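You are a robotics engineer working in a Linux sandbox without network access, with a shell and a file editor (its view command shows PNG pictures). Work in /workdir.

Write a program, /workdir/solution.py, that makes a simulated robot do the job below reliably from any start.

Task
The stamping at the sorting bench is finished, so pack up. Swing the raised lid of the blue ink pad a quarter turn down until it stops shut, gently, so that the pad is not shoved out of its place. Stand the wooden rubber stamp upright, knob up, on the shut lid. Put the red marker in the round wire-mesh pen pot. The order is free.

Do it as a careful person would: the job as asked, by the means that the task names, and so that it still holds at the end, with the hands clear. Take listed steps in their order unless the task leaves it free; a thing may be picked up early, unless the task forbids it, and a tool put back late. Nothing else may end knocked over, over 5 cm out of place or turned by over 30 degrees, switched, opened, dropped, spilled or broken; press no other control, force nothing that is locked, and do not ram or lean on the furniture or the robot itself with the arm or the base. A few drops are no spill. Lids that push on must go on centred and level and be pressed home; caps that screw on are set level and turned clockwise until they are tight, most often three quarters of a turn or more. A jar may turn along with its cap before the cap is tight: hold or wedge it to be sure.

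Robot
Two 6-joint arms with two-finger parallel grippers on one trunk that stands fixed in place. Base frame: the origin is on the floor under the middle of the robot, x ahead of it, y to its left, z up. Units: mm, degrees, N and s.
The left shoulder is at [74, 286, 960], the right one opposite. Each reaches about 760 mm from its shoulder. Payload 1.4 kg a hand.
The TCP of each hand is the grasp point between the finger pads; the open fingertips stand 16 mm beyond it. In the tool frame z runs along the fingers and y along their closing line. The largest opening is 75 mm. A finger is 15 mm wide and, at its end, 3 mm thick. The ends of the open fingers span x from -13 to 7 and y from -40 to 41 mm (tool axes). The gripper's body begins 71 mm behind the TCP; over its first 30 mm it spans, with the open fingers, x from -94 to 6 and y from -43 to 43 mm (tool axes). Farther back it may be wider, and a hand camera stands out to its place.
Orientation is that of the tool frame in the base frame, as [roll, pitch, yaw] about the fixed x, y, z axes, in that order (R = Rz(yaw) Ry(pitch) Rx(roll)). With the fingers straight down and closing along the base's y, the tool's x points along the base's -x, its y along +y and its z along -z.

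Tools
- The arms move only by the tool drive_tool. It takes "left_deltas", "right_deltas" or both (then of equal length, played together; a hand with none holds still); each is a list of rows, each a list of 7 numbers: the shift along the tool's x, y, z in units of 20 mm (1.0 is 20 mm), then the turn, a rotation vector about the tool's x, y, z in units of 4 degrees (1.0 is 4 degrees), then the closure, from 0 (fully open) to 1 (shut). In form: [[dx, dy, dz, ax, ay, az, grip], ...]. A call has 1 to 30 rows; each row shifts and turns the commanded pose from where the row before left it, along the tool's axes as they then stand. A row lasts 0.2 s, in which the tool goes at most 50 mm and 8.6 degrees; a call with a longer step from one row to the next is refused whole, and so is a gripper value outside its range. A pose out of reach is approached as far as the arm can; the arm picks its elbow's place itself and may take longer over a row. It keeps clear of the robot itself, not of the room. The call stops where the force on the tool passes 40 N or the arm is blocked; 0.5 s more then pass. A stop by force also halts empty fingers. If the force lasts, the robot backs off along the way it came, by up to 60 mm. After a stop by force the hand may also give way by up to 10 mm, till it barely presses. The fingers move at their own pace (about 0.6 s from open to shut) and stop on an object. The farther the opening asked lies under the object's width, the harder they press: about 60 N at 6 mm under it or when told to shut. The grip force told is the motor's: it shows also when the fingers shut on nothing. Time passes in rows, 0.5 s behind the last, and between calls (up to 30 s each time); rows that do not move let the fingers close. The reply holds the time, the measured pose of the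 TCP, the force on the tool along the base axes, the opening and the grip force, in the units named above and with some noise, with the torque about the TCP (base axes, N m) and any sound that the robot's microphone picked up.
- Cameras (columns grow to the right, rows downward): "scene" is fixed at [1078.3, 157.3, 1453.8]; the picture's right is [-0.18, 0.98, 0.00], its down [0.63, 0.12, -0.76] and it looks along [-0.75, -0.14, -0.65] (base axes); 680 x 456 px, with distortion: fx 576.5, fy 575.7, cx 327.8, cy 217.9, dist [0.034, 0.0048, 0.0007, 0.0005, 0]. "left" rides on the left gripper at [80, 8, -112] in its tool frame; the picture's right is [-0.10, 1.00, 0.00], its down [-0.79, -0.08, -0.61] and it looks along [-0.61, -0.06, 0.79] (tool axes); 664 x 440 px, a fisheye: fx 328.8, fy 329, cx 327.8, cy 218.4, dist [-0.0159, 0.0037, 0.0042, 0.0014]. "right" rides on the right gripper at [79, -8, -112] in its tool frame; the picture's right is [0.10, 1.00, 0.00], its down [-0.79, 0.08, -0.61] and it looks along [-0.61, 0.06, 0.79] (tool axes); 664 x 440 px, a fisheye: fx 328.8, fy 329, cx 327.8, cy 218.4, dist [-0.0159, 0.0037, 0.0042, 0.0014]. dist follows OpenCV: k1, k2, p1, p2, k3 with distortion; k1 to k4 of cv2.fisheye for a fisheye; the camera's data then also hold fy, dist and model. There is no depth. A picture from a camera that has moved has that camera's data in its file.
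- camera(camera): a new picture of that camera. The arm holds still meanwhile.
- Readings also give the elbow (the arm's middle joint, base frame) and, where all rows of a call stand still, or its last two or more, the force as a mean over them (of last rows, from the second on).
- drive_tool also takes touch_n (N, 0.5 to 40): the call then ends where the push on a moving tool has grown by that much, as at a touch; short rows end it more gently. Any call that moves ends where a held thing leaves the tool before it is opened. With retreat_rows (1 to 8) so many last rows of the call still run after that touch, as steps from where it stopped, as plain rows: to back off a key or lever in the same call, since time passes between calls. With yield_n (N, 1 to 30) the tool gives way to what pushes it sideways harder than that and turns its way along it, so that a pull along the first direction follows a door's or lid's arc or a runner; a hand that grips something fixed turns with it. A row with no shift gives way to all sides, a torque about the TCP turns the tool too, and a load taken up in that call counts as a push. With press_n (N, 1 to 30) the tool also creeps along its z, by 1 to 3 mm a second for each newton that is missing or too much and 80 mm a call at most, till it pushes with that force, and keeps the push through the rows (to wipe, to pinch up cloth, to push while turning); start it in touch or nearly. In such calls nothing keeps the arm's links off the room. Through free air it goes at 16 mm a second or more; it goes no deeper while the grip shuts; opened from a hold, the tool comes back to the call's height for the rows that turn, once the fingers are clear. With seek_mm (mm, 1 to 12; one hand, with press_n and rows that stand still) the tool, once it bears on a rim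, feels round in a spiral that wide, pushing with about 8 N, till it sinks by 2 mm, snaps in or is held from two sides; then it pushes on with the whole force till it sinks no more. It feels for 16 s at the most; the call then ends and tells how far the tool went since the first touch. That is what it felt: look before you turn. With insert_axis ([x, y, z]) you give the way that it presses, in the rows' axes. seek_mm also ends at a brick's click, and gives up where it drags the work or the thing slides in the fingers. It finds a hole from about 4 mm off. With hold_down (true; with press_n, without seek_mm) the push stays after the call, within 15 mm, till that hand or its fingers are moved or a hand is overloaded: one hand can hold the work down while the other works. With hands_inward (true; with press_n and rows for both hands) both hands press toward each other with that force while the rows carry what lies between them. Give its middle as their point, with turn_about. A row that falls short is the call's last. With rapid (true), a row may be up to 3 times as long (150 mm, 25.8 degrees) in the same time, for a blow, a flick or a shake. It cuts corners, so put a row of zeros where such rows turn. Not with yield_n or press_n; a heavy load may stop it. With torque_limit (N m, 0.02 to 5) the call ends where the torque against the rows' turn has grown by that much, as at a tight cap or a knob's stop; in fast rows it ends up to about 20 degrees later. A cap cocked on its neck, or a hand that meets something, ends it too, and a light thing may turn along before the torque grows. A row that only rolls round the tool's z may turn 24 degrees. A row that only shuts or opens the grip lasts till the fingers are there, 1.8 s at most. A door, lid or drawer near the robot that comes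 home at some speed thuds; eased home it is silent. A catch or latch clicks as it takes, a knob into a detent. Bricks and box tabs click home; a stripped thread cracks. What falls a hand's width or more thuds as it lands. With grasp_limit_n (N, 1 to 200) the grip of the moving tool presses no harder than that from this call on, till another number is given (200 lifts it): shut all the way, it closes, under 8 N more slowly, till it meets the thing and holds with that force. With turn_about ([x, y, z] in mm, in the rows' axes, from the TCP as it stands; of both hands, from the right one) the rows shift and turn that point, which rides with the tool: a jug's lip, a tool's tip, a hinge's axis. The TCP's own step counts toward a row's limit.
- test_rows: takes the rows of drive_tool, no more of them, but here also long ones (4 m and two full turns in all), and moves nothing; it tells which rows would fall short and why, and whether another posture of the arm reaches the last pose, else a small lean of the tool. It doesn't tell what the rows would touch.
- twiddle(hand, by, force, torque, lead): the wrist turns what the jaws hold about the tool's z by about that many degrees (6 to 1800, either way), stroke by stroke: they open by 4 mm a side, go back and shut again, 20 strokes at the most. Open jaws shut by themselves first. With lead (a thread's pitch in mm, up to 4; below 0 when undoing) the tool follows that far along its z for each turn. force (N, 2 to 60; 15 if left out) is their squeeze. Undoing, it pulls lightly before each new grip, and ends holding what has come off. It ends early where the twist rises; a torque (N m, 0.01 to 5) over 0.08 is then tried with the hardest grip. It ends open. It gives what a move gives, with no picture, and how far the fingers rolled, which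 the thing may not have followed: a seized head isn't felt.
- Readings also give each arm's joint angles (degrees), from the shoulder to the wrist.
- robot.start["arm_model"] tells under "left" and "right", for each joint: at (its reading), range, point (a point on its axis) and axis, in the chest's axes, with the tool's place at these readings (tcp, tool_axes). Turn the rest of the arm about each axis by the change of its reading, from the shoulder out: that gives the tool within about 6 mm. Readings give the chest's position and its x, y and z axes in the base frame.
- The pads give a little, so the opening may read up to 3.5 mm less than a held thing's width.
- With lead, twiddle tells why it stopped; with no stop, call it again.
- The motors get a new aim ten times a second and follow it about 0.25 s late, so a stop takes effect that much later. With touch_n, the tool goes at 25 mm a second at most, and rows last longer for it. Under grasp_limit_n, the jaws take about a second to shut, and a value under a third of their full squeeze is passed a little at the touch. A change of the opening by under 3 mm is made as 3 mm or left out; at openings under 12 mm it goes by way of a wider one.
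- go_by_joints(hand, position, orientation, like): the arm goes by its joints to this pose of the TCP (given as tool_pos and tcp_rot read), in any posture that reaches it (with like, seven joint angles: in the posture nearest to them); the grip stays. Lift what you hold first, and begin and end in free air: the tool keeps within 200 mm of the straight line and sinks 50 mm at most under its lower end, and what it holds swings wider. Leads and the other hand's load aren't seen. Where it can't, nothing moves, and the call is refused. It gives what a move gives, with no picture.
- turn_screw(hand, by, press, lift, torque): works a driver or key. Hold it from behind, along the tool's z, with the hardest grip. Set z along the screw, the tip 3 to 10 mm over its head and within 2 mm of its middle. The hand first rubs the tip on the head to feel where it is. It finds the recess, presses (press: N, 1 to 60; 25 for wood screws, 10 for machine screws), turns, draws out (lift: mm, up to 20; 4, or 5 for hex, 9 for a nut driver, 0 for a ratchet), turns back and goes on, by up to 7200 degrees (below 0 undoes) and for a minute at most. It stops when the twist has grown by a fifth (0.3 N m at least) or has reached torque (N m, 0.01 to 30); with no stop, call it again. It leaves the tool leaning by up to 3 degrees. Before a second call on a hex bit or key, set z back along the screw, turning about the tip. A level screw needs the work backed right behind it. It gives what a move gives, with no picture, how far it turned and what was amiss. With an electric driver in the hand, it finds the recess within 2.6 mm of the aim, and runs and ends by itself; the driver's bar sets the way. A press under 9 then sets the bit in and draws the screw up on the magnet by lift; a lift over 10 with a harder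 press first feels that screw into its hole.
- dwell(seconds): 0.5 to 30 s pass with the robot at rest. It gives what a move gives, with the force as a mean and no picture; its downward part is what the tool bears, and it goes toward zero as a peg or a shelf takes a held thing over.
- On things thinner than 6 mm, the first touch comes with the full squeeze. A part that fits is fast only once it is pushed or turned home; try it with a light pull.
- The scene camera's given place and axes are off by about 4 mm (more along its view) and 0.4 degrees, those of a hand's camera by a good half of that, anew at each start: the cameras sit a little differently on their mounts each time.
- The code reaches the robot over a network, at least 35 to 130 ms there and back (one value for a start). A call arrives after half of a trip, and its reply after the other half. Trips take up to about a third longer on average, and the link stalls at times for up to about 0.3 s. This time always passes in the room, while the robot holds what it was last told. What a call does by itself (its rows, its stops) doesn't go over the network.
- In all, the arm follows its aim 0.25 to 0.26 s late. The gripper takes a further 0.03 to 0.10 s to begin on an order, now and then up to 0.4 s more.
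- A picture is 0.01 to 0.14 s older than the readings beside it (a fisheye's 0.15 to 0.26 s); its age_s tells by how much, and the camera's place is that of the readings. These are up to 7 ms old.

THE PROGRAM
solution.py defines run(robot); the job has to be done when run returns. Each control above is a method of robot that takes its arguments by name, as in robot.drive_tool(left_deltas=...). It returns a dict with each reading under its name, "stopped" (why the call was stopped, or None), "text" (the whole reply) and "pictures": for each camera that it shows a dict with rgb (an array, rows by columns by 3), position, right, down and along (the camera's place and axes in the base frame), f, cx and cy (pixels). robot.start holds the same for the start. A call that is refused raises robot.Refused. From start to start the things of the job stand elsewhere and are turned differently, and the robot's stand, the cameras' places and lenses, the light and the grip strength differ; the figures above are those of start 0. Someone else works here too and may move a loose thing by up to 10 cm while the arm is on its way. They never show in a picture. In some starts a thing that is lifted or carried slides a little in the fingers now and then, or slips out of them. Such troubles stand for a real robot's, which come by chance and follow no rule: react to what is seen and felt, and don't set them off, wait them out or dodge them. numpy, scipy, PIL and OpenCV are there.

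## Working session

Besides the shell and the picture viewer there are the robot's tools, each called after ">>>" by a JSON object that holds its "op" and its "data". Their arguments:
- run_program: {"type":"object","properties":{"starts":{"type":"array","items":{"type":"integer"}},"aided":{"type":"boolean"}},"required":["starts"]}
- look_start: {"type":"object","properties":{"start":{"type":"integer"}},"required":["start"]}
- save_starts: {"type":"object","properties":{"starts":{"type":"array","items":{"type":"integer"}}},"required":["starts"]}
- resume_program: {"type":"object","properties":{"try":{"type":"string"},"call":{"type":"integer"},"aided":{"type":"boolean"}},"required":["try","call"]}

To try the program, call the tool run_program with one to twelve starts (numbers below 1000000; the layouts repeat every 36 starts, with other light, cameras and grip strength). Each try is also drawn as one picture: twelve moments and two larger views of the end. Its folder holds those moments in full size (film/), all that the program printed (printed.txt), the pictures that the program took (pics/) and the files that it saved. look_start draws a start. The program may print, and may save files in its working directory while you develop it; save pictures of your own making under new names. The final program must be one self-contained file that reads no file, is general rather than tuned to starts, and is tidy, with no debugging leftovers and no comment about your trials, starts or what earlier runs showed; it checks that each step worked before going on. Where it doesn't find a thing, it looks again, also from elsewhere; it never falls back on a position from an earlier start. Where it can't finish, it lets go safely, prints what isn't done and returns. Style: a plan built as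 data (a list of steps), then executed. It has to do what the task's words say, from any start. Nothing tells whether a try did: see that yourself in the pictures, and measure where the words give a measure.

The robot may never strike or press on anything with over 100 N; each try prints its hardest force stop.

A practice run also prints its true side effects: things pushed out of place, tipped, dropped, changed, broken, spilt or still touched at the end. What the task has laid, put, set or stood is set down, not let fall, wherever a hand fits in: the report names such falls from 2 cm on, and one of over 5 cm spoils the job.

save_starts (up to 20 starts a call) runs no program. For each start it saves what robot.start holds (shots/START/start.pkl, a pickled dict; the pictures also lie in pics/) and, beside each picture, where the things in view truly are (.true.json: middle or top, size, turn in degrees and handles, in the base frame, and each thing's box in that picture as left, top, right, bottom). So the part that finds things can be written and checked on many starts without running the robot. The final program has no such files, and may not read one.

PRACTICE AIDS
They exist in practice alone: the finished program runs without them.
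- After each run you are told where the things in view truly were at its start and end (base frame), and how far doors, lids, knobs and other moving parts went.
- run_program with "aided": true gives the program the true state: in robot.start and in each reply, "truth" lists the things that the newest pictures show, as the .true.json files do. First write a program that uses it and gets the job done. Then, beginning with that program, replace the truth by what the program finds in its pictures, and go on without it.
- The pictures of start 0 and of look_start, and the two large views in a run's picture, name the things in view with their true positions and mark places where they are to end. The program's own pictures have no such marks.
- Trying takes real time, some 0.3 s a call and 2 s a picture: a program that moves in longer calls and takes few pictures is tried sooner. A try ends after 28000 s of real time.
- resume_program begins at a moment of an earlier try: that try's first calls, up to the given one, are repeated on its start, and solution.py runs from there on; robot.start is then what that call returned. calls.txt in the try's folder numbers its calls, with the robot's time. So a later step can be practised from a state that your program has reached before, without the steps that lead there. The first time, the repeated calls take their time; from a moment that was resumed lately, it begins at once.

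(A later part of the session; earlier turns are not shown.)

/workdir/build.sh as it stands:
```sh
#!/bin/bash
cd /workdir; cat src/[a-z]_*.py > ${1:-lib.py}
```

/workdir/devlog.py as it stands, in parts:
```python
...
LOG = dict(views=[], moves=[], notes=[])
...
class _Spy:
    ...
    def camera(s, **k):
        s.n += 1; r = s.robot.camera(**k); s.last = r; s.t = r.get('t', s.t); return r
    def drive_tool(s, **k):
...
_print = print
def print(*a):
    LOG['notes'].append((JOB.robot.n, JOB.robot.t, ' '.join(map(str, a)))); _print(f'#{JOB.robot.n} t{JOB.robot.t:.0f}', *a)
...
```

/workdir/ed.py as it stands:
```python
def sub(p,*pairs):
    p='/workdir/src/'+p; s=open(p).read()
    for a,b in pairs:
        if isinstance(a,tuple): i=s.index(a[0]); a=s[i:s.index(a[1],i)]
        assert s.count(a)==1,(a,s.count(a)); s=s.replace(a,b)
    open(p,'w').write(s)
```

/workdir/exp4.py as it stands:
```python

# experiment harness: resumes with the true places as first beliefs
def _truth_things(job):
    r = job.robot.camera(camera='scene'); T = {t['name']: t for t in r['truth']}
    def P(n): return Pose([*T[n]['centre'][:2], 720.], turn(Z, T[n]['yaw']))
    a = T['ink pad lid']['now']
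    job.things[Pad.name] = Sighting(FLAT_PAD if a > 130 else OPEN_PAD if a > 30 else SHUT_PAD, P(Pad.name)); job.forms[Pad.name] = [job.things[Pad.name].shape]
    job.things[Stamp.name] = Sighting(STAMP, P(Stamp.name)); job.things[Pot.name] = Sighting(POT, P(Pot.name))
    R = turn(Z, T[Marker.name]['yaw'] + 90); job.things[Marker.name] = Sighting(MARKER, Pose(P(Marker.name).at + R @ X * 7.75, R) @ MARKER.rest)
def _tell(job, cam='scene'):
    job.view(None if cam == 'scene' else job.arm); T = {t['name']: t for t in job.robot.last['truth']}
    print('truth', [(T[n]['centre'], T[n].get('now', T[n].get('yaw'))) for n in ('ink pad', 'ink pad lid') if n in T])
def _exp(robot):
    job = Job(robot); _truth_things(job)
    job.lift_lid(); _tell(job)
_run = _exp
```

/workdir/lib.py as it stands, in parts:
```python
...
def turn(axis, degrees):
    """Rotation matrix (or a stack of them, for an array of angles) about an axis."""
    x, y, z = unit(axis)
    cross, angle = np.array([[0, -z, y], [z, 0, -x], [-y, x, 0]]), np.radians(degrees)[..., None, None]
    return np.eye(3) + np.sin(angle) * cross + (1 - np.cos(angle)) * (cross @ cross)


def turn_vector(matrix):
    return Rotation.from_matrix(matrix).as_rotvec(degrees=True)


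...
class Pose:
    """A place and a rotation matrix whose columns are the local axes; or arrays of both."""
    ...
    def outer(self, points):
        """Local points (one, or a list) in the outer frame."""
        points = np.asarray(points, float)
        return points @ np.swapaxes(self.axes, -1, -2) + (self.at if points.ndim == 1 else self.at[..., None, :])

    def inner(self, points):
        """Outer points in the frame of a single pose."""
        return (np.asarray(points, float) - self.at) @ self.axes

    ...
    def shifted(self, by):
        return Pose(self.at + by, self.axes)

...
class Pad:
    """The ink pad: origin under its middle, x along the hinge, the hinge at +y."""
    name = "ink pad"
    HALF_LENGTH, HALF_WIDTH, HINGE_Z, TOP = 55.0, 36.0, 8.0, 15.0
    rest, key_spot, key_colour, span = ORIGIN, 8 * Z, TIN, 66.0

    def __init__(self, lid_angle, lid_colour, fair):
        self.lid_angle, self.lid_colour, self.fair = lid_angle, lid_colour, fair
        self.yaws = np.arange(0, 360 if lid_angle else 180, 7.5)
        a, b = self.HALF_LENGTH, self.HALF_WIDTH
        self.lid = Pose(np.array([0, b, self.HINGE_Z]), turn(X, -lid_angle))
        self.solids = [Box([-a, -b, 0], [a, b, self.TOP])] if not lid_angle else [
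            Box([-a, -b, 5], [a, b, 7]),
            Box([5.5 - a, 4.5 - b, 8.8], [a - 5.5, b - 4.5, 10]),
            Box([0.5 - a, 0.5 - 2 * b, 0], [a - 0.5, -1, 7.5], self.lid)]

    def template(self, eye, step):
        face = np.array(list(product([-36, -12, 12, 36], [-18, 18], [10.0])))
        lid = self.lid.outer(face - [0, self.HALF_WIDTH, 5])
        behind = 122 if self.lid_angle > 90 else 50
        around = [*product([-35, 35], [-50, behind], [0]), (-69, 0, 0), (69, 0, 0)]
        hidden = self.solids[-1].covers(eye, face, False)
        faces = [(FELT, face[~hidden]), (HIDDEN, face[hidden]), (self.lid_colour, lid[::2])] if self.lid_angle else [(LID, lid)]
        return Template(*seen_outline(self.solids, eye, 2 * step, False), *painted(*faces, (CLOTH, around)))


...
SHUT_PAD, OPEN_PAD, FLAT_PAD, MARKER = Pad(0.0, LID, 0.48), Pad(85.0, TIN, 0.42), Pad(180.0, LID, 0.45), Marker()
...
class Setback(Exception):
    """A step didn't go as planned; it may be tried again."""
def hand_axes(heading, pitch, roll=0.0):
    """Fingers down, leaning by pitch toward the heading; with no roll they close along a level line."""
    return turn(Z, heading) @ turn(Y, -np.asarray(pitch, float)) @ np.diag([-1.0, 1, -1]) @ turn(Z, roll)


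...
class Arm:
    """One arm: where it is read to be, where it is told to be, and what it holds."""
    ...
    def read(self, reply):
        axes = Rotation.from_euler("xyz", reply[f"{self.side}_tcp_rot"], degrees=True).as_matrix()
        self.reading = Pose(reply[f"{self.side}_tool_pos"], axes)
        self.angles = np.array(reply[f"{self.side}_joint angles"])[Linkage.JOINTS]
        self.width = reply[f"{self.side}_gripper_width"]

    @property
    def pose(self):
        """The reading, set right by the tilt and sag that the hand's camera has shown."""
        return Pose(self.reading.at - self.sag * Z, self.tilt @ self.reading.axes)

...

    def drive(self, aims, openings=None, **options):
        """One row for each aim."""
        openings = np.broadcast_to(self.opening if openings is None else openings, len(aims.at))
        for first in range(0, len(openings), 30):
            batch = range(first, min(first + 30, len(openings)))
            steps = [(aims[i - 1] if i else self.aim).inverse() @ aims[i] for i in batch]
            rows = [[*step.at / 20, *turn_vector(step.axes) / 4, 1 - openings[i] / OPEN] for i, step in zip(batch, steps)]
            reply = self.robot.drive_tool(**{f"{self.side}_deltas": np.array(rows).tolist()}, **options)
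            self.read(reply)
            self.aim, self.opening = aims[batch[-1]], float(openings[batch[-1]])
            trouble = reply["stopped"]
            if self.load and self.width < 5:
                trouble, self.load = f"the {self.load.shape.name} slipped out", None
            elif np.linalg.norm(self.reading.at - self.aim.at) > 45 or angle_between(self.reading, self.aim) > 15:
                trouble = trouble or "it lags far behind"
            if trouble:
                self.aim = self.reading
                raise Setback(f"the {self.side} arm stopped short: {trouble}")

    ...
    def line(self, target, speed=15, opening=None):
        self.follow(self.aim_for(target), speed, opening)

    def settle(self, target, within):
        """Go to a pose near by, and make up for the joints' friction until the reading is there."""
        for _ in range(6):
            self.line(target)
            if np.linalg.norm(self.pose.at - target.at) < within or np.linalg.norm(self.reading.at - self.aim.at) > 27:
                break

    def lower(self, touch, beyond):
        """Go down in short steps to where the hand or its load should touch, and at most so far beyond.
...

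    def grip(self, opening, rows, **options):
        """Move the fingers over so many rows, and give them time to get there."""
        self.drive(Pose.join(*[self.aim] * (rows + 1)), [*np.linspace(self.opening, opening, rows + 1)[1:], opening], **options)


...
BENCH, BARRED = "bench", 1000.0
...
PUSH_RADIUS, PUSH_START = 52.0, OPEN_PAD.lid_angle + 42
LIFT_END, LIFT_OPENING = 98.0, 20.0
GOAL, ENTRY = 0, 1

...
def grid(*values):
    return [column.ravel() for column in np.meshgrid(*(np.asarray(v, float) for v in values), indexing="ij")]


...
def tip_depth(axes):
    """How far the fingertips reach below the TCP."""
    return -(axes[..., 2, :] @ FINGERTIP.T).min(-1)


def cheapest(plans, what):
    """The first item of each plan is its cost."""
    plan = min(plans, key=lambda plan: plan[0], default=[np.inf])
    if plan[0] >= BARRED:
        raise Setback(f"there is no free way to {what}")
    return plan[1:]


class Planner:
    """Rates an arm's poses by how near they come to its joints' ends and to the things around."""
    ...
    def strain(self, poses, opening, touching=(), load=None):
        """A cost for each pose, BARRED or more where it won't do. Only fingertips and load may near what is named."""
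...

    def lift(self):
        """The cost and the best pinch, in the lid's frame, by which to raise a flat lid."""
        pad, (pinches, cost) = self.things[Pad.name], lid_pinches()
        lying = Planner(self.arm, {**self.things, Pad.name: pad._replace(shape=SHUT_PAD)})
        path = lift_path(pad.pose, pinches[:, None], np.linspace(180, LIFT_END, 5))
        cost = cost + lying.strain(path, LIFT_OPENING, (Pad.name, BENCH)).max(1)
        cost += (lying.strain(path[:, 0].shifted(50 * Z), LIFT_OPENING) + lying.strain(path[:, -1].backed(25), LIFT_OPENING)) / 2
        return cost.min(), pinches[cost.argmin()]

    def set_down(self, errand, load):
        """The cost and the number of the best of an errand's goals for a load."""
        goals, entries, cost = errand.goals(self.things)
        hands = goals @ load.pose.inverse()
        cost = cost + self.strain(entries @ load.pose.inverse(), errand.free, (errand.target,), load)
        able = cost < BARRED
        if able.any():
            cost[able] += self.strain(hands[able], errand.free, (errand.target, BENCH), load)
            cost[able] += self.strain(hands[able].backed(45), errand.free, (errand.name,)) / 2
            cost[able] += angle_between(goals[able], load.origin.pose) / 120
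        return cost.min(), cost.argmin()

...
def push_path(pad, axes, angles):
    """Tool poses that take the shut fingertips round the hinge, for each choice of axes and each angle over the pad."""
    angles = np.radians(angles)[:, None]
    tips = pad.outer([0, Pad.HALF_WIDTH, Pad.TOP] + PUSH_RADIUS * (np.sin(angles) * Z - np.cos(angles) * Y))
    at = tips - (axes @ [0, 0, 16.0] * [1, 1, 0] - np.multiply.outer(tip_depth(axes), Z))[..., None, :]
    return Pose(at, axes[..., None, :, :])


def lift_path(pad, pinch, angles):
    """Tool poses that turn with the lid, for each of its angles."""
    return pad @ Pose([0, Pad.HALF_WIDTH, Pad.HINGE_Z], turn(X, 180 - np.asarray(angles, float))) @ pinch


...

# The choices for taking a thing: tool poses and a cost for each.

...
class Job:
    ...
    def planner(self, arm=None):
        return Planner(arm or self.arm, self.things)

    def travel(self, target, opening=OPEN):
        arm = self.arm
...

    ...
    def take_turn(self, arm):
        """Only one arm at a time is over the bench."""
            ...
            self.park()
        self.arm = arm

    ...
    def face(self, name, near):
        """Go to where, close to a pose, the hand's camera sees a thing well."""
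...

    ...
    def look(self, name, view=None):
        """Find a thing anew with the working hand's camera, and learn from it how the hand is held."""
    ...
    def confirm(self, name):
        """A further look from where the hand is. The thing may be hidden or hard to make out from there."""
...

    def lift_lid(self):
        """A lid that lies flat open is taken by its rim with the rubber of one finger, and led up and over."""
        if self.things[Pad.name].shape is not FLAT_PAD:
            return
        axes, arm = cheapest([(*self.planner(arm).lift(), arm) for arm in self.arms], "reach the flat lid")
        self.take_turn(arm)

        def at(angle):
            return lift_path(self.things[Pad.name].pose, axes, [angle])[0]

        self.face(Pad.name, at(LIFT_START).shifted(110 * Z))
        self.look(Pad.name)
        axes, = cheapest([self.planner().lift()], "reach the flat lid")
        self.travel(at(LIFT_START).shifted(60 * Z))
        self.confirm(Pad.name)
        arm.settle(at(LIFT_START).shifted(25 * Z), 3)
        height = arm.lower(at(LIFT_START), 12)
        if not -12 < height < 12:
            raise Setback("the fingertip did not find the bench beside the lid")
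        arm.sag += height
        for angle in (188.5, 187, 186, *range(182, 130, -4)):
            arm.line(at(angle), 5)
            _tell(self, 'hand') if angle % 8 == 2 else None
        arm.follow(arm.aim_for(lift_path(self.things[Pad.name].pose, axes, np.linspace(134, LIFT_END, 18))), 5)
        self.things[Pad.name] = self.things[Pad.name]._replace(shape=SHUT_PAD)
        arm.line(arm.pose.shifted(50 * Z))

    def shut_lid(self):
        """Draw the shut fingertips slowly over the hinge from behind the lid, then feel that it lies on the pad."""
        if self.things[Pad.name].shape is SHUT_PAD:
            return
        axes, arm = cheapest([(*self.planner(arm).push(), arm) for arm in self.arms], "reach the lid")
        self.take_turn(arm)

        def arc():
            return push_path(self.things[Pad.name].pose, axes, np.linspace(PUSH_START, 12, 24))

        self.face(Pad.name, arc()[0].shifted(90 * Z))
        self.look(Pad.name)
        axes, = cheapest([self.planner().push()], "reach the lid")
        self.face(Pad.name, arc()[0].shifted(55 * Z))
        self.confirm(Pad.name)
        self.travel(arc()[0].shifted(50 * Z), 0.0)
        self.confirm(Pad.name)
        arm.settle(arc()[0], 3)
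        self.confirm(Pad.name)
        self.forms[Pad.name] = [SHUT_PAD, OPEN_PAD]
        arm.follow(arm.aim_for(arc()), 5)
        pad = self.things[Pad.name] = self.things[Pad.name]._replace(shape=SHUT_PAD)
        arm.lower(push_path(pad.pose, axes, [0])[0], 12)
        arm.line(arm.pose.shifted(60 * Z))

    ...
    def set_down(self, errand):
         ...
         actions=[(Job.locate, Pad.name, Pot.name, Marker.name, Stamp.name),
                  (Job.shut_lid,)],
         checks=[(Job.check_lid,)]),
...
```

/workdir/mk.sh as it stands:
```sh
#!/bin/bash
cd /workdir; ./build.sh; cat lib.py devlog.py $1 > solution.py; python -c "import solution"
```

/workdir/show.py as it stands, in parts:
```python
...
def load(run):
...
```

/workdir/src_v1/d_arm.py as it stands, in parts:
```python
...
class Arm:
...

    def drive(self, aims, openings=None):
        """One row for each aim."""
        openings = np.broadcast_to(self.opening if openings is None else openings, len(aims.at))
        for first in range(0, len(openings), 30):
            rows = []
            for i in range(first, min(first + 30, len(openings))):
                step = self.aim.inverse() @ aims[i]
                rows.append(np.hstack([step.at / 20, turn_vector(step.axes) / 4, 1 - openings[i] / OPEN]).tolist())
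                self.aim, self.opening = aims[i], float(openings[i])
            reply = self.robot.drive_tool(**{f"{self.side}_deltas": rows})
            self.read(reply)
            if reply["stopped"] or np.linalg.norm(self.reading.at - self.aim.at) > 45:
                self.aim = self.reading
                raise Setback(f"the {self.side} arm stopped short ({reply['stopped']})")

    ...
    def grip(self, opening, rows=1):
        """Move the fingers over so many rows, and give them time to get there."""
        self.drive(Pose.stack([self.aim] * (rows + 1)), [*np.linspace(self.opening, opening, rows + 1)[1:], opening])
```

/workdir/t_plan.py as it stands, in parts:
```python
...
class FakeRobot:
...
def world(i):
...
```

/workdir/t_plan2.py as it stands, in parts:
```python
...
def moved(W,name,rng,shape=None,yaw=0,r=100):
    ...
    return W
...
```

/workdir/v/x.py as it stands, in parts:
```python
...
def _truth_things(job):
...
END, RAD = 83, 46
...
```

```bash
cd /workdir; export OMP_NUM_THREADS=1 OPENBLAS_NUM_THREADS=1; python - <<'E'
from show import *
L=load('18:19')
for m in L['moves']:
    if m['n']>8: print(m['n'],m['where'][-1:],m['pos'],m['rot'],(m['pos']-m['aim'][0]).round(1),m['w'],m['g'],m['F'],m['extra'])
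E
python show.py 18:19 pics "[25,27,33,43]" 1
```

```text
9 ['settle'] [496.0, -96.5, 766.4] [-176.4, 25.2, 102.3] [ 3.8 -4.1  4.5] 20.5 0.0 [-6.8, -4.5, 0.4] {}
10 ['settle'] [495.7, -96.5, 766.5] [-176.4, 25.2, 102.3] [ 3.  -3.7  2.3] 20.5 0.0 [-10.2, -7.6, 1.0] {}
11 ['settle'] [498.3, -95.6, 768.8] [-177.1, 25.8, 102.3] [ 4.8 -2.5  2.4] 20.5 0.1 [6.4, 4.5, 0.5] {}
12 ['settle'] [495.6, -97.6, 765.7] [-176.4, 25.9, 102.6] [ 3.9 -3.2 -0.6] 20.5 0.0 [3.2, 2.1, -0.1] {}
13 ['settle'] [495.1, -97.7, 765.8] [-176.1, 25.7, 102.6] [ 2.5 -4.1 -3.5] 20.5 0.1 [-8.2, -5.3, -0.1] {}
14 ['lower'] [498.1, -94.9, 766.9] [-176.9, 25.5, 102.4] [ 4.8 -1.7  5. ] 20.5 0.0 [-4.8, -3.6, 2.8] {}
15 ['lower'] [499.5, -95.0, 762.4] [-177.4, 25.4, 102.1] [ 7.1 -0.8  8.2] 20.5 0.1 [0.2, -0.1, 3.0] {}
16 ['lower'] [497.2, -95.7, 754.7] [-177.2, 25.5, 102.2] [ 6.3 -0.6  6.7] 20.5 0.0 [1.0, 0.1, 1.9] {}
17 ['lower'] [495.7, -97.0, 749.9] [-177.0, 25.5, 102.2] [ 5.1 -1.3  5.6] 20.5 0.0 [0.4, 0.6, 0.5] {}
18 ['lower'] [495.7, -97.3, 747.9] [-177.0, 25.5, 102.2] [ 4.7 -1.7  6.6] 20.5 0.1 [-2.4, -1.4, 1.9] {}
19 ['lower'] [495.9, -97.1, 744.8] [-177.0, 25.5, 102.2] [ 4.5 -1.7  6.5] 20.5 0.1 [-3.5, -1.9, 1.2] {}
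20 ['lower'] [495.9, -95.6, 742.5] [-177.1, 25.5, 102.3] [ 4.5 -0.2  7.2] 20.5 0.1 [5.4, 3.2, 0.4] {}
21 ['lower'] [496.0, -96.6, 741.8] [-177.0, 25.5, 102.3] [ 4.6 -1.2  9.5] 20.5 0.0 [-7.6, -3.9, 3.4] {}
22 ['lower'] [496.4, -96.8, 741.7] [-177.1, 25.5, 102.2] [ 5.  -1.4 12.4] 20.5 0.1 [-4.5, -2.4, 3.0] {}
23 ['lower'] [496.6, -96.6, 741.2] [-177.1, 25.5, 102.2] [ 5.2 -1.2 14.9] 20.3 0.1 [-6.2, -4.8, 3.1] {}
24 ['lower'] [495.5, -96.7, 741.7] [-176.9, 25.5, 102.4] [ 4.1 -1.3  3.5] 20.5 0.3 [-5.7, -2.7, 1.2] {}
26 ['grip'] [495.7, -96.3, 742.2] [-176.8, 25.6, 102.4] [ 4.3 -0.9  4. ] 2.5 6.1 [0.7, 0.0, 0.3] {}
28 [] [494.9, -99.6, 742.8] [-176.5, 21.3, 102.3] [ 3.  -1.6 -3.5] 2.3 5.2 [5.8, 4.3, -1.9] {}
30 [] [493.0, -104.3, 757.7] [-175.6, 15.0, 102.4] [-1.2 -3.1 -4.7] 2.5 6.1 [1.3, 1.3, -1.9] {}
32 [] [498.9, -108.4, 766.4] [-177.0, 11.0, 101.6] [-0.3 -3.6 -5.4] 2.5 5.6 [5.9, 3.0, -2.5] {}
34 [] [500.3, -116.7, 777.4] [-176.9, 3.7, 101.3] [ 0.  -2.9 -5.5] 2.5 5.9 [4.4, 2.3, -2.0] {}
36 [] [503.2, -128.6, 784.5] [-176.9, -3.6, 101.3] [ 0.8 -1.8 -5.9] 2.5 6.4 [9.6, 2.7, -2.0] {}
38 [] [505.9, -142.9, 790.8] [-177.2, -10.6, 100.5] [ 1.8 -1.7 -3.3] 2.5 5.7 [-3.8, -1.3, -0.6] {}
40 [] [509.0, -155.8, 794.8] [-178.0, -17.3, 100.7] [ 3.4 -2.4  2.8] 2.3 5.4 [5.2, 0.6, -0.5] {}
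42 [] [508.5, -162.9, 788.4] [-176.5, -21.4, 99.8] [ 2.9 -2.1  3.2] 2.3 5.0 [-2.5, 0.9, 1.5] {}
44 ['grip'] [508.5, -163.1, 788.2] [-176.5, -21.4, 99.8] [ 2.9 -2.3  3. ] 13.9 0.1 [-1.5, 0.2, 1.1] {}
46 ['grip'] [508.5, -163.2, 788.2] [-176.5, -21.4, 99.8] [ 2.9 -2.4  3. ] 20.0 0.1 [-1.2, 0.3, 1.0] {}
48 [] [512.1, -180.4, 790.4] [-177.0, -21.5, 99.9] [2.7 0.  5.2] 20.0 0.1 [-4.4, 0.9, 1.2] {}
50 [] [512.0, -198.6, 819.2] [-175.2, -22.0, 99.3] [-0.4 -1.6 -7.7] 20.0 0.1 [2.1, 0.9, -2.0] {}
[25, 27, 33, 43]
```

View /workdir/v/s.png

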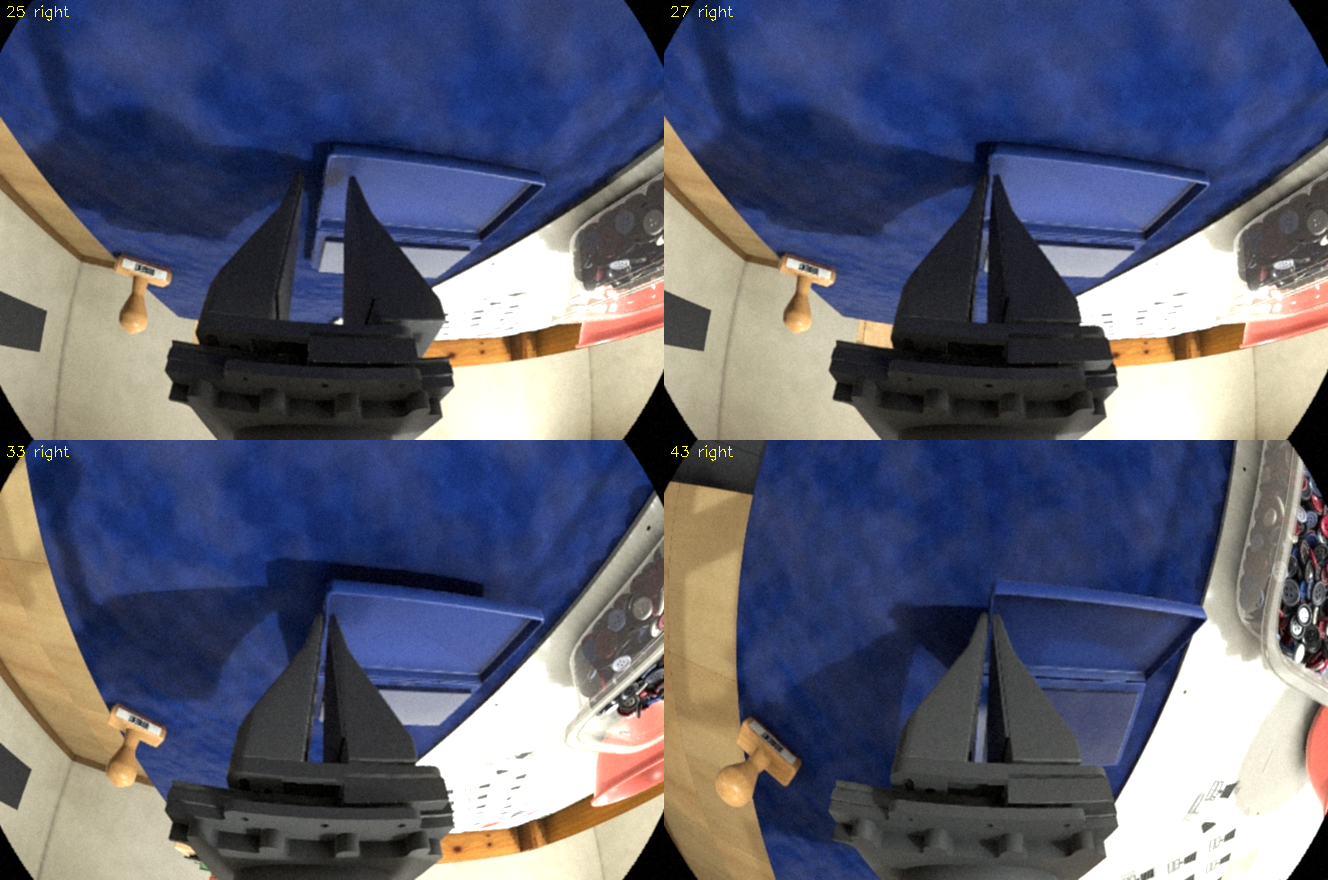

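```bash
cd /workdir; export OMP_NUM_THREADS=1 OPENBLAS_NUM_THREADS=1; cat > exp7.py <<'E'

def _exp(robot):
    r = robot.robot
    def g(ops, **k):
        x = r.drive_tool(right_deltas=[[0, 0, 0, 0, 0, 0, 1 - o / 75] for o in ops], **k); return (x['right_gripper_width'], x['right_grasp_force'])
    for name, ops, lim in [('direct', [0], 1), ('direct+', [0] * 8, 1), ('ramp', list(np.linspace(12, 0, 10)), 1), ('to2', [2.2] * 8, 1), ('to2.7', [2.7] * 8, 200), ('direct2', [0] * 8, 2)]:
        out = []
        for i in range(5):
            g([14, 14, 14]); a = g(ops, grasp_limit_n=lim); b = g([ops[-1]] * 5, grasp_limit_n=lim); out.append((a, b))
        _print(name, out)
_run = _exp
E
./mk.sh exp7.py; sed -n 36,50p runs/018_start19/calls.txt | cut -c1-100
```

```text
36 78.0 s drive_tool
37 78.8 s drive_tool
38 79.7 s drive_tool
39 80.5 s drive_tool
40 81.3 s drive_tool
41 82.2 s drive_tool
42 83.2 s drive_tool
43 83.4 s camera
44 87.6 s drive_tool
45 87.8 s camera
46 89.8 s drive_tool
47 89.9 s camera
48 92.4 s drive_tool
49 92.5 s camera
50 94.7 s drive_tool
```

>>> {"op": "resume_program", "data": {"try": "018_start19", "call": 42}}

```text
start 19: the program ran to its end; ended at 258 s after 92 calls; force stops 0; side effects: ink pad lid is still touched; picture: runs/019_start19/film.png
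truly, at the start (base frame, mm): ink pad lid middle [500.0, -94.0, 764.0], turned to 85.0 degrees (shut 0.0, open 180.0); rubber stamp middle [351.0, -317.0, 759.0], turned 153.0 degrees; ink pad middle [500.0, -133.0, 726.0], turned 0.0 degrees; red marker middle [515.0, 55.0, 727.0], turned -90.0 degrees; pen pot middle [347.0, 146.0, 769.0], turned 17.0 degrees; marker cap middle [581.0, 55.0, 727.0], turned -90.0 degrees
truly, at the end (base frame, mm): ink pad lid middle [552.0, -104.0, 722.0], turned to 180.0 degrees (shut 0.0, open 180.0); rubber stamp middle [351.0, -317.0, 759.0], turned 153.0 degrees; ink pad middle [565.0, -176.0, 727.0], turned 10.0 degrees; red marker middle [515.0, 55.0, 727.0], turned -90.0 degrees; pen pot middle [347.0, 146.0, 769.0], turned 17.0 degrees; marker cap middle [581.0, 55.0, 727.0], turned -90.0 degrees; oblong clear tub middle [749.0, -9.0, 754.0], turned -92.0 degrees; oblong transfer offcut middle [750.0, -277.0, 725.0], its own corners [[735.0, -252.0, 724.0], [737.0, -304.0, 724.0], [765.0, -303.0, 724.0], [763.0, -251.0, 724.0]], 100% lying open; cut-out transfer middle [773.0, -261.0, 725.0], its own corners [[746.0, -236.0, 724.0], [747.0, -285.0, 726.0], [799.0, -267.0, 724.0], [799.0, -254.0, 724.0]], 100% lying open; yellow paper scrap middle [795.0, 172.0, 724.0], its own corners [[786.0, 176.0, 724.0], [793.0, 163.0, 724.0], [803.0, 169.0, 724.0], [796.0, 182.0, 724.0]], 100% lying open; yellow paper scrap middle [831.0, 158.0, 724.0], its own corners [[828.0, 167.0, 724.0], [823.0, 153.0, 724.0], [834.0, 149.0, 724.0], [839.0, 163.0, 724.0]], 100% lying open; coral bowl middle [914.0, -161.0, 763.0], turned -90.0 degrees; low clear tub middle [924.0, -4.0, 750.0], turned -90.0 degrees; peach lid middle [742.0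, 278.0, 732.0], turned -90.0 degrees
truly, parts that move: ink pad lid turns from 0 (shut) to 180 (open) degrees: 85 at the start, 85 to 180 on the way, 180 at the end
direct [((2.0, 23.8), (2.0, 23.3)), ((1.8, 34.9), (1.8, 34.0)), ((1.6, 59.3), (2.5, 5.8)), ((2.0, 22.9), (2.0, 22.0)), ((1.6, 58.6), (2.5, 5.6))]
direct+ [((2.5, 6.0), (2.5, 6.0)), ((2.5, 6.2), (2.5, 5.6)), ((2.5, 5.9), (2.5, 6.1)), ((2.5, 6.2), (2.5, 6.1)), ((2.5, 6.1), (2.5, 6.1))]
ramp [((2.5, 6.2), (2.5, 6.3)), ((2.5, 6.2), (2.5, 5.8)), ((2.5, 6.6), (2.5, 5.5)), ((2.5, 6.0), (2.5, 6.0)), ((2.5, 2.1), (2.5, 2.4))]
to2 [((2.7, 2.0), (2.7, 1.6)), ((2.3, 6.4), (2.3, 5.7)), ((2.3, 4.6), (2.3, 4.3)), ((2.5, 2.2), (2.5, 2.7)), ((2.5, 5.4), (2.5, 5.2))]
to2.7 [((3.1, 0.2), (3.1, 0.3)), ((2.5, 3.7), (2.5, 4.0)), ((3.2, 0.0), (3.2, 0.1)), ((2.9, 1.1), (2.9, 1.1)), ((3.8, 0.1), (3.8, 0.1))]
direct2 [((2.3, 6.4), (2.3, 6.2)), ((2.0, 26.4), (2.0, 26.5)), ((2.5, 6.9), (2.5, 6.8)), ((2.3, 6.3), (2.3, 6.6)), ((2.3, 6.8), (2.3, 6.6))]
```

```bash
cd /workdir; export OMP_NUM_THREADS=1 OPENBLAS_NUM_THREADS=1; cat > exp6.py <<'E'

def _path(pad, lean, angles, RAD=57):
    angles = np.asarray(angles, float)
    lids = pad @ Pose([0, Pad.HALF_WIDTH, Pad.HINGE_Z], turn(X, 180 - angles))
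    axes = turn(X, lean - (180 - angles)) @ hand_axes(-90, 0)
    at = [-(Pad.HALF_LENGTH - 2), RAD, -4] - axes @ [0, 0, 16.0] * [1, 1, 0] + np.outer(tip_depth(axes), Z)
    return lids @ Pose(at, axes)
def _lid(job):
    r = job.robot.robot.camera(camera=job.arm.side); T = {t['name']: t for t in r['truth']}
    return T['ink pad']['centre'], T['ink pad lid']['now']
def _exp(robot):
    job = Job(robot); _truth_things(job); self = job
    arm = self.arms[1]
    self.take_turn(arm)
    def at(angle): return _path(self.things[Pad.name].pose, -25, [angle])[0]
    self.face(Pad.name, at(180).shifted(110 * Z)); self.look(Pad.name)
    self.travel(at(180).shifted(60 * Z), LIFT_OPENING); self.confirm(Pad.name)
    arm.settle(at(180).shifted(25 * Z), 3)
    h = arm.lower(at(180), 12); print('height', h); arm.sag += h
    for i, o in enumerate([2.6, 2.4, 2.2] * 5):
        arm.grip(o, 6, grasp_limit_n=1); arm.grip(o, 3); g = [LOG['moves'][-k]['g'] for k in (2, 1)]; w = arm.width
        if g[1] > 0.3 and g[1] < 5.5:
            for angle in (168, 155): arm.line(at(angle), 6)
            _print(o, w, g, LOG['moves'][-1]['g'], _lid(self))
            arm.line(at(170), 6); arm.lower(at(180), 8)
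        else: _print(o, w, g)
        arm.grip(14, 2)
_run = _exp
E
cat exp4.py exp6.py > v/x.py; ./mk.sh v/x.py
```

```text
(no output)
```

>>> {"op": "resume_program", "data": {"try": "011_start19", "call": 18, "aided": true}}

```text
start 19: the program ran to its end; ended at 106 s after 43 calls; force stops 0; side effects: ink pad lid is still touched; picture: runs/020_start19/film.png
truly, at the start (base frame, mm): ink pad lid middle [500.0, -94.0, 764.0], turned to 85.0 degrees (shut 0.0, open 180.0); rubber stamp middle [351.0, -317.0, 759.0], turned 153.0 degrees; ink pad middle [500.0, -133.0, 726.0], turned 0.0 degrees; red marker middle [515.0, 55.0, 727.0], turned -90.0 degrees; pen pot middle [347.0, 146.0, 769.0], turned 17.0 degrees; marker cap middle [581.0, 55.0, 727.0], turned -90.0 degrees
truly, at the end (base frame, mm): ink pad lid middle [555.0, -104.0, 727.0], turned to 173.0 degrees (shut 0.0, open 180.0); rubber stamp middle [351.0, -317.0, 759.0], turned 153.0 degrees; ink pad middle [568.0, -177.0, 726.0], turned 10.0 degrees; red marker middle [515.0, 55.0, 727.0], turned -90.0 degrees; pen pot middle [347.0, 146.0, 769.0], turned 17.0 degrees; marker cap middle [581.0, 55.0, 727.0], turned -90.0 degrees; oblong clear tub middle [749.0, -9.0, 754.0], turned -92.0 degrees; oblong transfer offcut middle [750.0, -277.0, 725.0], its own corners [[735.0, -252.0, 724.0], [737.0, -304.0, 724.0], [765.0, -303.0, 724.0], [763.0, -251.0, 724.0]], 100% lying open; cut-out transfer middle [773.0, -261.0, 725.0], its own corners [[746.0, -236.0, 724.0], [747.0, -285.0, 726.0], [799.0, -267.0, 724.0], [799.0, -254.0, 724.0]], 100% lying open; pointed transfer offcut middle [786.0, -311.0, 724.0], its own corners [[771.0, -301.0, 724.0],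 [771.0, -301.0, 724.0], [797.0, -323.0, 724.0], [800.0, -302.0, 724.0]], 100% lying open; yellow paper scrap middle [795.0, 172.0, 724.0], its own corners [[786.0, 176.0, 724.0], [793.0, 163.0, 724.0], [803.0, 169.0, 724.0], [796.0, 182.0, 724.0]], 100% lying open; yellow paper scrap middle [831.0, 158.0, 724.0], its own corners [[828.0, 167.0, 724.0], [823.0, 153.0, 724.0], [834.0, 149.0, 724.0], [839.0, 163.0, 724.0]], 100% lying open; coral bowl middle [914.0, -161.0, 763.0], turned -90.0 degrees; low clear tub middle [924.0, -4.0, 750.0], turned -90.0 degrees; peach lid middle [742.0, 278.0, 732.0], turned -90.0 degrees
truly, parts that move: ink pad lid turns from 0 (shut) to 180 (open) degrees: 85 at the start, 85 to 180 on the way, 173 at the end
#17 t77 height 1.237752179260724
2.6 2.5 [4.7, 4.5] 4.3 ([562.0, -180.0, 734.0], 180.0)
2.4 2.5 [4.8, 4.8] 4.6 ([562.0, -179.0, 732.0], 180.0)
Traceback (most recent call last):
  File "solution.py", line 1462, in run
    try: _run(_Spy(robot))
         ~~~~^^^^^^^^^^^^^
  File "solution.py", line 1505, in _exp
    arm.line(at(170), 6); arm.lower(at(180), 8)
                          ~~~~~~~~~^^^^^^^^^^^^
  File "solution.py", line 751, in lower
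    self.line(self.pose.shifted(aside - step * Z), 8)
    ~~~~~~~~~^^^^^^^^^^^^^^^^^^^^^^^^^^^^^^^^^^^^^^^^
  File "solution.py", line 735, in line
    self.follow(self.aim_for(target), speed, opening)
    ~~~~~~~~~~~^^^^^^^^^^^^^^^^^^^^^^^^^^^^^^^^^^^^^^
  File "solution.py", line 728, in follow
    self.drive(Pose.join(*(path[i].toward(path[i + 1], [mark - i]) for i, mark in zip(before, marks))), opening)
    ~~~~~~~~~~^^^^^^^^^^^^^^^^^^^^^^^^^^^^^^^^^^^^^^^^^^^^^^^^^^^^^^^^^^^^^^^^^^^^^^^^^^^^^^^^^^^^^^^^^^^^^^^^^^
  File "solution.py", line 716, in drive
    raise Setback(f"the {self.side} arm stopped short: {trouble}")
<run_path>.Setback: the right arm stopped short: stopped in row 1 (right hand): the held thing left the tool; the commanded pose is now the measured one
```

```bash
cd /workdir; export OMP_NUM_THREADS=1 OPENBLAS_NUM_THREADS=1; python - <<'E'
s=open('exp6.py').read()
i=s.index("    for i, o in enumerate("); j=s.index("_run = _exp")
s=s[:i]+'''    for i, o in enumerate([2.9, 2.7, 2.8, 2.6] * 6):
      try:
        arm.grip(o, 3, grasp_limit_n=200 if i % 8 < 4 else 1); arm.grip(o, 3); g = [LOG['moves'][-k]['g'] for k in (2, 1)]; w = arm.width
        if g[1] > 0.3 and g[1] < 4:
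            for angle in (168, 155): arm.line(at(angle), 6)
            _print(o, w, g, LOG['moves'][-1]['g'], _lid(self))
            arm.line(at(165), 6); arm.grip(14, 2); arm.lower(at(180), 8)
        else: _print(o, w, g); arm.grip(14, 2)
      except Setback as e: _print(e); arm.grip(14, 2); arm.lower(at(180), 8)
'''+s[j:]
open('exp6.py','w').write(s)
E
cat exp4.py exp6.py > v/x.py; ./mk.sh v/x.py
```

```text
(no output)
```

>>> {"op": "resume_program", "data": {"try": "011_start19", "call": 18, "aided": true}}

```text
start 19: the program ran to its end; ended at 381 s after 281 calls; force stops 0; side effects: ink pad was pushed out of place; ink pad lid is still touched; picture: runs/021_start19/film.png
truly, at the start (base frame, mm): ink pad lid middle [500.0, -94.0, 764.0], turned to 85.0 degrees (shut 0.0, open 180.0); rubber stamp middle [351.0, -317.0, 759.0], turned 153.0 degrees; ink pad middle [500.0, -133.0, 726.0], turned 0.0 degrees; red marker middle [515.0, 55.0, 727.0], turned -90.0 degrees; pen pot middle [347.0, 146.0, 769.0], turned 17.0 degrees; marker cap middle [581.0, 55.0, 727.0], turned -90.0 degrees
truly, at the end (base frame, mm): ink pad lid middle [549.0, -70.0, 723.0], turned to 180.0 degrees (shut 0.0, open 180.0); rubber stamp middle [351.0, -317.0, 759.0], turned 153.0 degrees; ink pad middle [560.0, -143.0, 726.0], turned 9.0 degrees; red marker middle [515.0, 55.0, 727.0], turned -90.0 degrees; pen pot middle [347.0, 146.0, 769.0], turned 17.0 degrees; marker cap middle [581.0, 55.0, 727.0], turned -90.0 degrees; oblong clear tub middle [749.0, -9.0, 754.0], turned -92.0 degrees; oblong transfer offcut middle [750.0, -277.0, 725.0], its own corners [[735.0, -252.0, 724.0], [737.0, -304.0, 724.0], [765.0, -303.0,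 724.0], [763.0, -251.0, 724.0]], 100% lying open; cut-out transfer middle [773.0, -261.0, 725.0], its own corners [[746.0, -236.0, 724.0], [747.0, -285.0, 726.0], [799.0, -267.0, 724.0], [799.0, -254.0, 724.0]], 100% lying open; yellow paper scrap middle [795.0, 172.0, 724.0], its own corners [[786.0, 176.0, 724.0], [793.0, 163.0, 724.0], [803.0, 169.0, 724.0], [796.0, 182.0, 724.0]], 100% lying open; yellow paper scrap middle [831.0, 158.0, 724.0], its own corners [[828.0, 167.0, 724.0], [823.0, 153.0, 724.0], [834.0, 149.0, 724.0], [839.0, 163.0, 724.0]], 100% lying open; coral bowl middle [914.0, -161.0, 763.0], turned -90.0 degrees; low clear tub middle [924.0, -4.0, 750.0], turned -90.0 degrees; peach lid middle [742.0, 278.0, 732.0], turned -90.0 degrees
truly, parts that move: ink pad lid turns from 0 (shut) to 180 (open) degrees: 85 at the start, 85 to 180 on the way, 180 at the end
#20 t79 height 1.406708853232999
2.9 2.5 [4.1, 4.0]
2.7 2.9 [0.8, 1.7] 1.3 ([562.0, -177.0, 726.0], 156.5)
2.8 3.1 [1.3, 0.7] 0.5 ([561.0, -174.0, 726.0], 160.1)
2.6 3.4 [0.4, 0.0]
2.9 3.4 [0.4, 0.2]
2.7 2.7 [1.6, 1.9] 2.3 ([561.0, -171.0, 726.0], 166.0)
2.8 3.2 [0.8, 0.1]
2.6 2.7 [1.4, 1.0] 1.6 ([560.0, -169.0, 726.0], 165.0)
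2.9 3.8 [1.0, 1.7] 0.1 ([562.0, -164.0, 726.0], 180.0)
2.7 2.9 [0.4, 1.0] 0.4 ([558.0, -165.0, 726.0], 158.6)
2.8 3.4 [0.1, 0.2]
2.6 2.5 [2.3, 3.7] 3.3 ([556.0, -160.0, 731.0], 178.8)
2.9 2.7 [2.9, 4.1]
2.7 2.5 [2.6, 2.9] 3.3 ([557.0, -155.0, 732.0], 179.9)
2.8 3.4 [0.0, 0.5] 0.0 ([562.0, -153.0, 726.0], 180.0)
2.6 2.5 [5.1, 4.8]
2.9 2.9 [2.2, 2.3] 2.6 ([557.0, -156.0, 728.0], 164.6)
2.7 3.1 [1.0, 0.4] 0.0 ([561.0, -149.0, 726.0], 180.0)
2.8 2.7 [3.8, 4.0]
2.6 2.5 [4.5, 4.7]
2.9 2.9 [0.7, 1.6] 1.7 ([556.0, -149.0, 726.0], 150.1)
the right arm stopped short: stopped in row 3 (right hand): the held thing left the tool; the commanded pose is now the measured one
2.8 3.4 [0.3, 0.0]
2.6 3.2 [0.4, 0.3]
```

```bash
cd /workdir; export OMP_NUM_THREADS=1 OPENBLAS_NUM_THREADS=1; cat bench.py; cat > e1.py <<'E'
from ed import sub
sub('e_plan.py',
('''LIFT_END, LIFT_OPENING = 98.0, 20.0
''','''LIFT_RADIUS, LIFT_OPENING = 56.0, 20.0
'''),
(('''    def lift(self):''','''    def set_down(self, errand, load):'''),'''    def lift(self):
        """The cost and the number of the best way to raise a flat lid."""
        pad = self.things[Pad.name]
        paths, cost = lift_paths(pad.pose, np.linspace(0, 1, 5))
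        lying = Planner(self.arm, {**self.things, Pad.name: pad._replace(shape=SHUT_PAD)})
        cost = cost + lying.strain(paths, LIFT_OPENING, (Pad.name, BENCH)).max(1)
        cost += lying.strain(paths[:, 0].shifted(50 * Z), LIFT_OPENING) / 2
        cost += lying.strain(paths[:, -1].shifted(pad.pose.axes @ [0, -20, 20]), LIFT_OPENING) / 2
        return cost.min(), cost.argmin()

'''),
(('''def lift_path(pad, pinch, angles):''','''# The choices for taking a thing'''),'''def lift_paths(pad, shares):
    """The choices for raising a flat lid, a shallow tray, by a side wall: tool poses at so many shares of the way, and costs.
    First the lid pivots between the fingertips, then the hand turns with it. The fingers must stay clear of its far wall."""
    side, heading, first, last = (column[:, None] for column in grid((-1, 1), (-90, 90), range(-40, 1, 10), range(15, 61, 5)))
    end = np.maximum(79, np.where(heading < 0, 104, 129) - last)
    raised = (180 - end) * np.asarray(shares)
    lids = pad @ Pose([0, Pad.HALF_WIDTH, Pad.HINGE_Z], turn(X, raised))
    axes = turn(X, np.maximum(first - raised, last + end - 180)) @ hand_axes(heading, 0)
    wall = side[..., None] * (Pad.HALF_LENGTH - 2) * X + [0, LIFT_RADIUS, -4]
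    cost = np.square((end - 79) / 3) + np.square((first + 25) / 20) + np.square((180 - end - last + first) / 40)
    return lids @ tips_at(wall, axes), (cost + BARRED * (end > 90))[:, 0]


'''),
('''def cheapest(plans, what):''','''def tips_at(points, axes):
    """Tool poses with the fingertips' ends over the points, and their lowest corners level with them."""
    return Pose(points - axes @ [0, 0, 16.0] * [1, 1, 0] + tip_depth(axes)[..., None] * Z, axes)


def cheapest(plans, what):'''),
(('''    at = tips - (axes @ [0, 0, 16.0]''','''def lift_paths'''),'''    return tips_at(tips, axes[..., None, :, :])


'''))
sub('d_arm.py',
('''        self.width = reply[f"{self.side}_gripper_width"]
''','''        self.width, self.squeeze = reply[f"{self.side}_gripper_width"], reply[f"{self.side}_grasp_force"]
'''),
('''    def drive(self, aims, openings=None, **options):''','''    def drive(self, aims, openings=None):'''),
('''np.array(rows).tolist()}, **options)''','''np.array(rows).tolist()})'''),
('''    def grip(self, opening, rows, **options):''','''    def grip(self, opening, rows):'''),
('''[1:], opening], **options)''','''[1:], opening])

    def pinch_lightly(self, thickness, least, most):
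        """The fingers stop a little differently each time, so shut them on a thin wall until the squeeze reads right."""
        opening = thickness - 0.3
        for _ in range(15):
            self.grip(opening, 3)
            squeezes = []
            for _ in range(3):
                self.grip(opening, 0)
                squeezes.append(self.squeeze)
            if least < np.mean(squeezes) < most and self.width < thickness + 0.2:
                return
            opening += 0.08 if np.mean(squeezes) >= most else -0.08
            self.grip(thickness + 9, 1)
        raise Setback("no light pinch could be had")'''))
sub('f_job.py',
(('''    def lift_lid(self):''','''    def shut_lid(self):'''),'''    def raise_lid(self):
        """A lid that has fallen flat open is stood up again, pinched so lightly that it can pivot in the fingers."""
        if self.things[Pad.name].shape is not FLAT_PAD:
            return
        choice, arm = cheapest([(*self.planner(arm).lift(), arm) for arm in self.arms], "reach the flat lid")
        self.take_turn(arm)

        def at(share):
            return lift_paths(self.things[Pad.name].pose, [share])[0][choice, 0]

        self.face(Pad.name, at(0).shifted(110 * Z))
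        self.look(Pad.name)
        choice, = cheapest([self.planner().lift()], "reach the flat lid")
        self.travel(at(0).shifted(60 * Z), LIFT_OPENING)
        self.confirm(Pad.name)
        arm.settle(at(0).shifted(25 * Z), 3)
        height = arm.lower(at(0), 12)
        if not -12 < height < 12:
            raise Setback("the fingertip did not find the flat lid")
        arm.sag += height
        try:
            arm.pinch_lightly(Pad.WALL, 0.7, 2.2)
            for share in np.linspace(0.1, 1, 10):
                arm.line(at(share), 6)
        finally:
            arm.grip(LIFT_OPENING, 4)
        pad = self.things[Pad.name] = self.things[Pad.name]._replace(shape=OPEN_PAD)
        arm.line(arm.pose.shifted(pad.pose.axes @ [0, -20, 10]), 10)
        arm.line(arm.pose.shifted(50 * Z))

'''),
('''                  (Job.shut_lid,)],''','''                  (Job.raise_lid,),
                  (Job.shut_lid,)],'''))
sub('b_shapes.py',('''HINGE_Z, TOP = 55.0, 36.0, 8.0, 15.0''','''HINGE_Z, TOP, WALL = 55.0, 36.0, 8.0, 15.0, 3.0'''))
E
python e1.py; ./build.sh; cat > t_lift.py <<'E'
from t_plan2 import *
import lib
G=np.array(grid((-1, 1), (-90, 90), range(-40, 1, 10), range(15, 61, 5))).T
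def one(i):
    r=FakeRobot(i); W0=world(i); rng=np.random.default_rng(i); out=[]
    A=[Arm(r,h) for h in ('left','right')]
    W0[Pad.name]=W0[Pad.name]._replace(shape=FLAT_PAD)
    for k in range(8):
        for _ in range(50):
            W=moved(W0,Pad.name,rng,yaw=15); d=W0[Pad.name].pose.inner(W[Pad.name].pose.at)
            if d[1]<-25: break
        c,p=min((Planner(a,W).lift() for a in A),key=lambda x:x[0])
        out.append((c,*W[Pad.name].pose.at[:2],turn_vector(W[Pad.name].pose.axes)[2],*G[p]))
    return out
if __name__=='__main__':
    with mp.Pool(2) as p: R=np.array(p.map(one,range(36)))
    c=R[:,:,0]; print(f'median {np.median(c):.1f} >10: {np.mean(c>10):.2f} barred {np.mean(c>=1000):.2f}',np.flatnonzero((c>=1000).any(1)))
    np.set_printoptions(suppress=True,linewidth=200)
    for i in range(36):
        if c[i].max()>10: print(i,np.minimum(c[i],999).round().astype(int),R[i,c[i].argmax(),1:].round().astype(int))
E
python t_lift.py
```

```text
"""bench.py name tag [every] : best true and best false score round the true place"""
from data import *
from multiprocessing import Pool
NAME={'pad':'ink pad','stamp':'rubber stamp','marker':'red marker','pot':'pen pot'}[sys.argv[1]]
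def sn(shape): return [k for k in 'OPEN_PAD FLAT_PAD SHUT_PAD MARKER POT FULL_POT STAMP STAMP_ON_LID STAMP_ON_SIDE STAMP_ON_END'.split() if getattr(lib,k) is shape][0]
def one(x):
    key,e=x; T=tr(e); st=state(T,NAME)
    if not st: return
    sh,pose=st; p=pic(e); l=Lens(p,Pose(*e['camera']) if 'camera' in e else camera_pose(p)); l.blind=blind(e,p)
    share=View.share_seen(l,sh,pose)
    if share<0.55 or (e['cam']!='scene' and np.linalg.norm(l.camera.at-pose.at)>450): return
    v=mkview(e); t=Sighting(sh,pose)
    if NAME=='ink pad' and (s:=state(T,'rubber stamp')) and s[0] is STAMP_ON_LID: v.hide_balls(carried(s[1],Stamp.balls))
    forms=FORMS[NAME] if sh is not STAMP_ON_LID else (STAMP_ON_LID,STAMP_ON_SIDE)
    F=[s for f in forms for s in v.find(f,t.place,130)]
    good=lambda s: s.shape is sh and s.offset(t)<(45 if e['cam']!='scene' else 25)
    pos=max([s for s in F if good(s)],key=lambda s:s.score,default=None)
    near=lambda s: np.linalg.norm(s.place-t.place)<40
    form=max([s.score for s in F if s.shape is not sh],default=0)
    far=max([s.score for s in F if s.shape is sh and not good(s) and (pos is None or s.offset(pos)>25)],default=0)
    return dict(key=key,n=e['n'],scene=e['cam']=='scene',shape=sn(sh),share=share,pos=pos.score if pos else 0,form=form,far=far,where=e['where'][-1],err=pos and pos.offset(t))
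def report(R):
    for shape,scene in sorted({(r['shape'],r['scene']) for r in R}):
        Q=[r for r in R if r['shape']==shape and r['scene']==scene]; g=lambda k: np.array([r[k] for r in Q])
        print(shape,'scene' if scene else 'hand',len(Q),'pos',np.percentile(g('pos'),[0,5,25,50]).round(2),'form',np.percentile(g('form'),[50,95,100]).round(2),'far',np.percentile(g('far'),[50,95,100]).round(2),
              'margin',np.percentile(g('pos')-np.maximum(g('form'),g('far')),[0,5,25]).round(2),'err',np.percentile([r['err'] or 0 for r in Q],[50,95]).round(1))
        print('    worst',[(r['key'],r['n'],round(r['pos'],2),round(r['form'],2),round(r['far'],2)) for r in sorted(Q,key=lambda r:r['pos']-max(r['form'],r['far'],0.7))[:4]])
if __name__=='__main__':
    every=int(sys.argv[3]) if len(sys.argv)>3 else 1
    R=[r for r in Pool(2).map(one,[*entries(),*shots()][::every],4) if r]; pickle.dump(R,open(f'v/b_{sys.argv[1]}_{sys.argv[2]}.pkl','wb')); report(R)
median 508.4 >10: 0.55 barred 0.48 [ 0  1  2  3  4  5  9 10 11 12 16 17 21 22 23 24 25 26 27 28 29 30 31 32
 33 34 35]
0 [999 999 999 999 999 999 999 999] [504 -81  84  -1 -90 -40  15]
1 [999   4   4   8 999 508 999   8] [ 572 -150   -8   -1  -90  -40   15]
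2 [999   2   2   3 524 999 999 999] [ 568  -18 -159   -1  -90  -40   15]
3 [999 999 999 999 999 999 999 999] [499  10  81  -1 -90 -40  15]
4 [999   2  15  15   8   5 999   3] [ 496 -120  146   -1  -90  -40   15]
5 [999 999 999 999 999 999 999 999] [603 -40 101  -1 -90 -40  15]
9 [  4   2 999   2   1   3   2 508] [ 556 -166  -12   -1  -90  -40   15]
10 [999 999 999 999 999 999 999 999] [ 639 -161   96   -1  -90  -40   15]
11 [  2   7   2   1   2   1 999  17] [ 582 -105   33   -1   90  -20   20]
12 [999 999 999 999 999 999 999 999] [645 -75 159  -1 -90 -40  15]
14 [ 14   2 520 516   4   2   2   2] [ 614 -207 -172    1  -90  -10   15]
16 [999 999 999 999 999 999 999 999] [616 -54 152  -1 -90 -40  15]
17 [999 999 999 999 999 999 999 999] [ 523 -123  110   -1  -90  -40   15]
21 [999 999 999 999 999 999 999 999] [629 -45 153  -1 -90 -40  15]
22 [999   2   7   7   3   8   2   5] [ 508   19 -155    1   90    0   30]
23 [999 999 999 999 999  10 511 999] [ 502 -303 -101   -1  -90  -40   15]
24 [999 999 999 999   4 999 999 999] [ 624 -147  -11   -1  -90  -40   15]
25 [  4 999   1   4   7  10   2   8] [ 543  -98 -132   -1  -90  -40   15]
26 [999   7  17  16 999  16 999  17] [ 487  -12 -179   -1  -90  -40   15]
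27 [999 999   6 999 999 999   3 999] [ 600 -174   42   -1  -90  -40   15]
28 [999 999 999 999 999 999 999 999] [ 697 -328    3   -1  -90  -40   15]
29 [999 999 999 999 999 999 999 999] [ 545 -207  118   -1  -90  -40   15]
30 [508 999 999 999 999 999 999 999] [ 531 -120  -22   -1  -90  -40   15]
31 [  6 999   9 999   9  10   6   6] [ 514 -136 -110   -1  -90  -40   15]
32 [999   1 509 999   2 999   8   8] [ 645 -106   20   -1  -90  -40   15]
33 [  7 999 999   5   6  14 999   6] [486 -93 142  -1 -90 -40  15]
34 [  4   5   4   5   8   4 999   8] [457  -9 171  -1 -90 -40  15]
35 [999 999 999 999 999 999 999 999] [585 -79 -21  -1 -90 -40  15]
```

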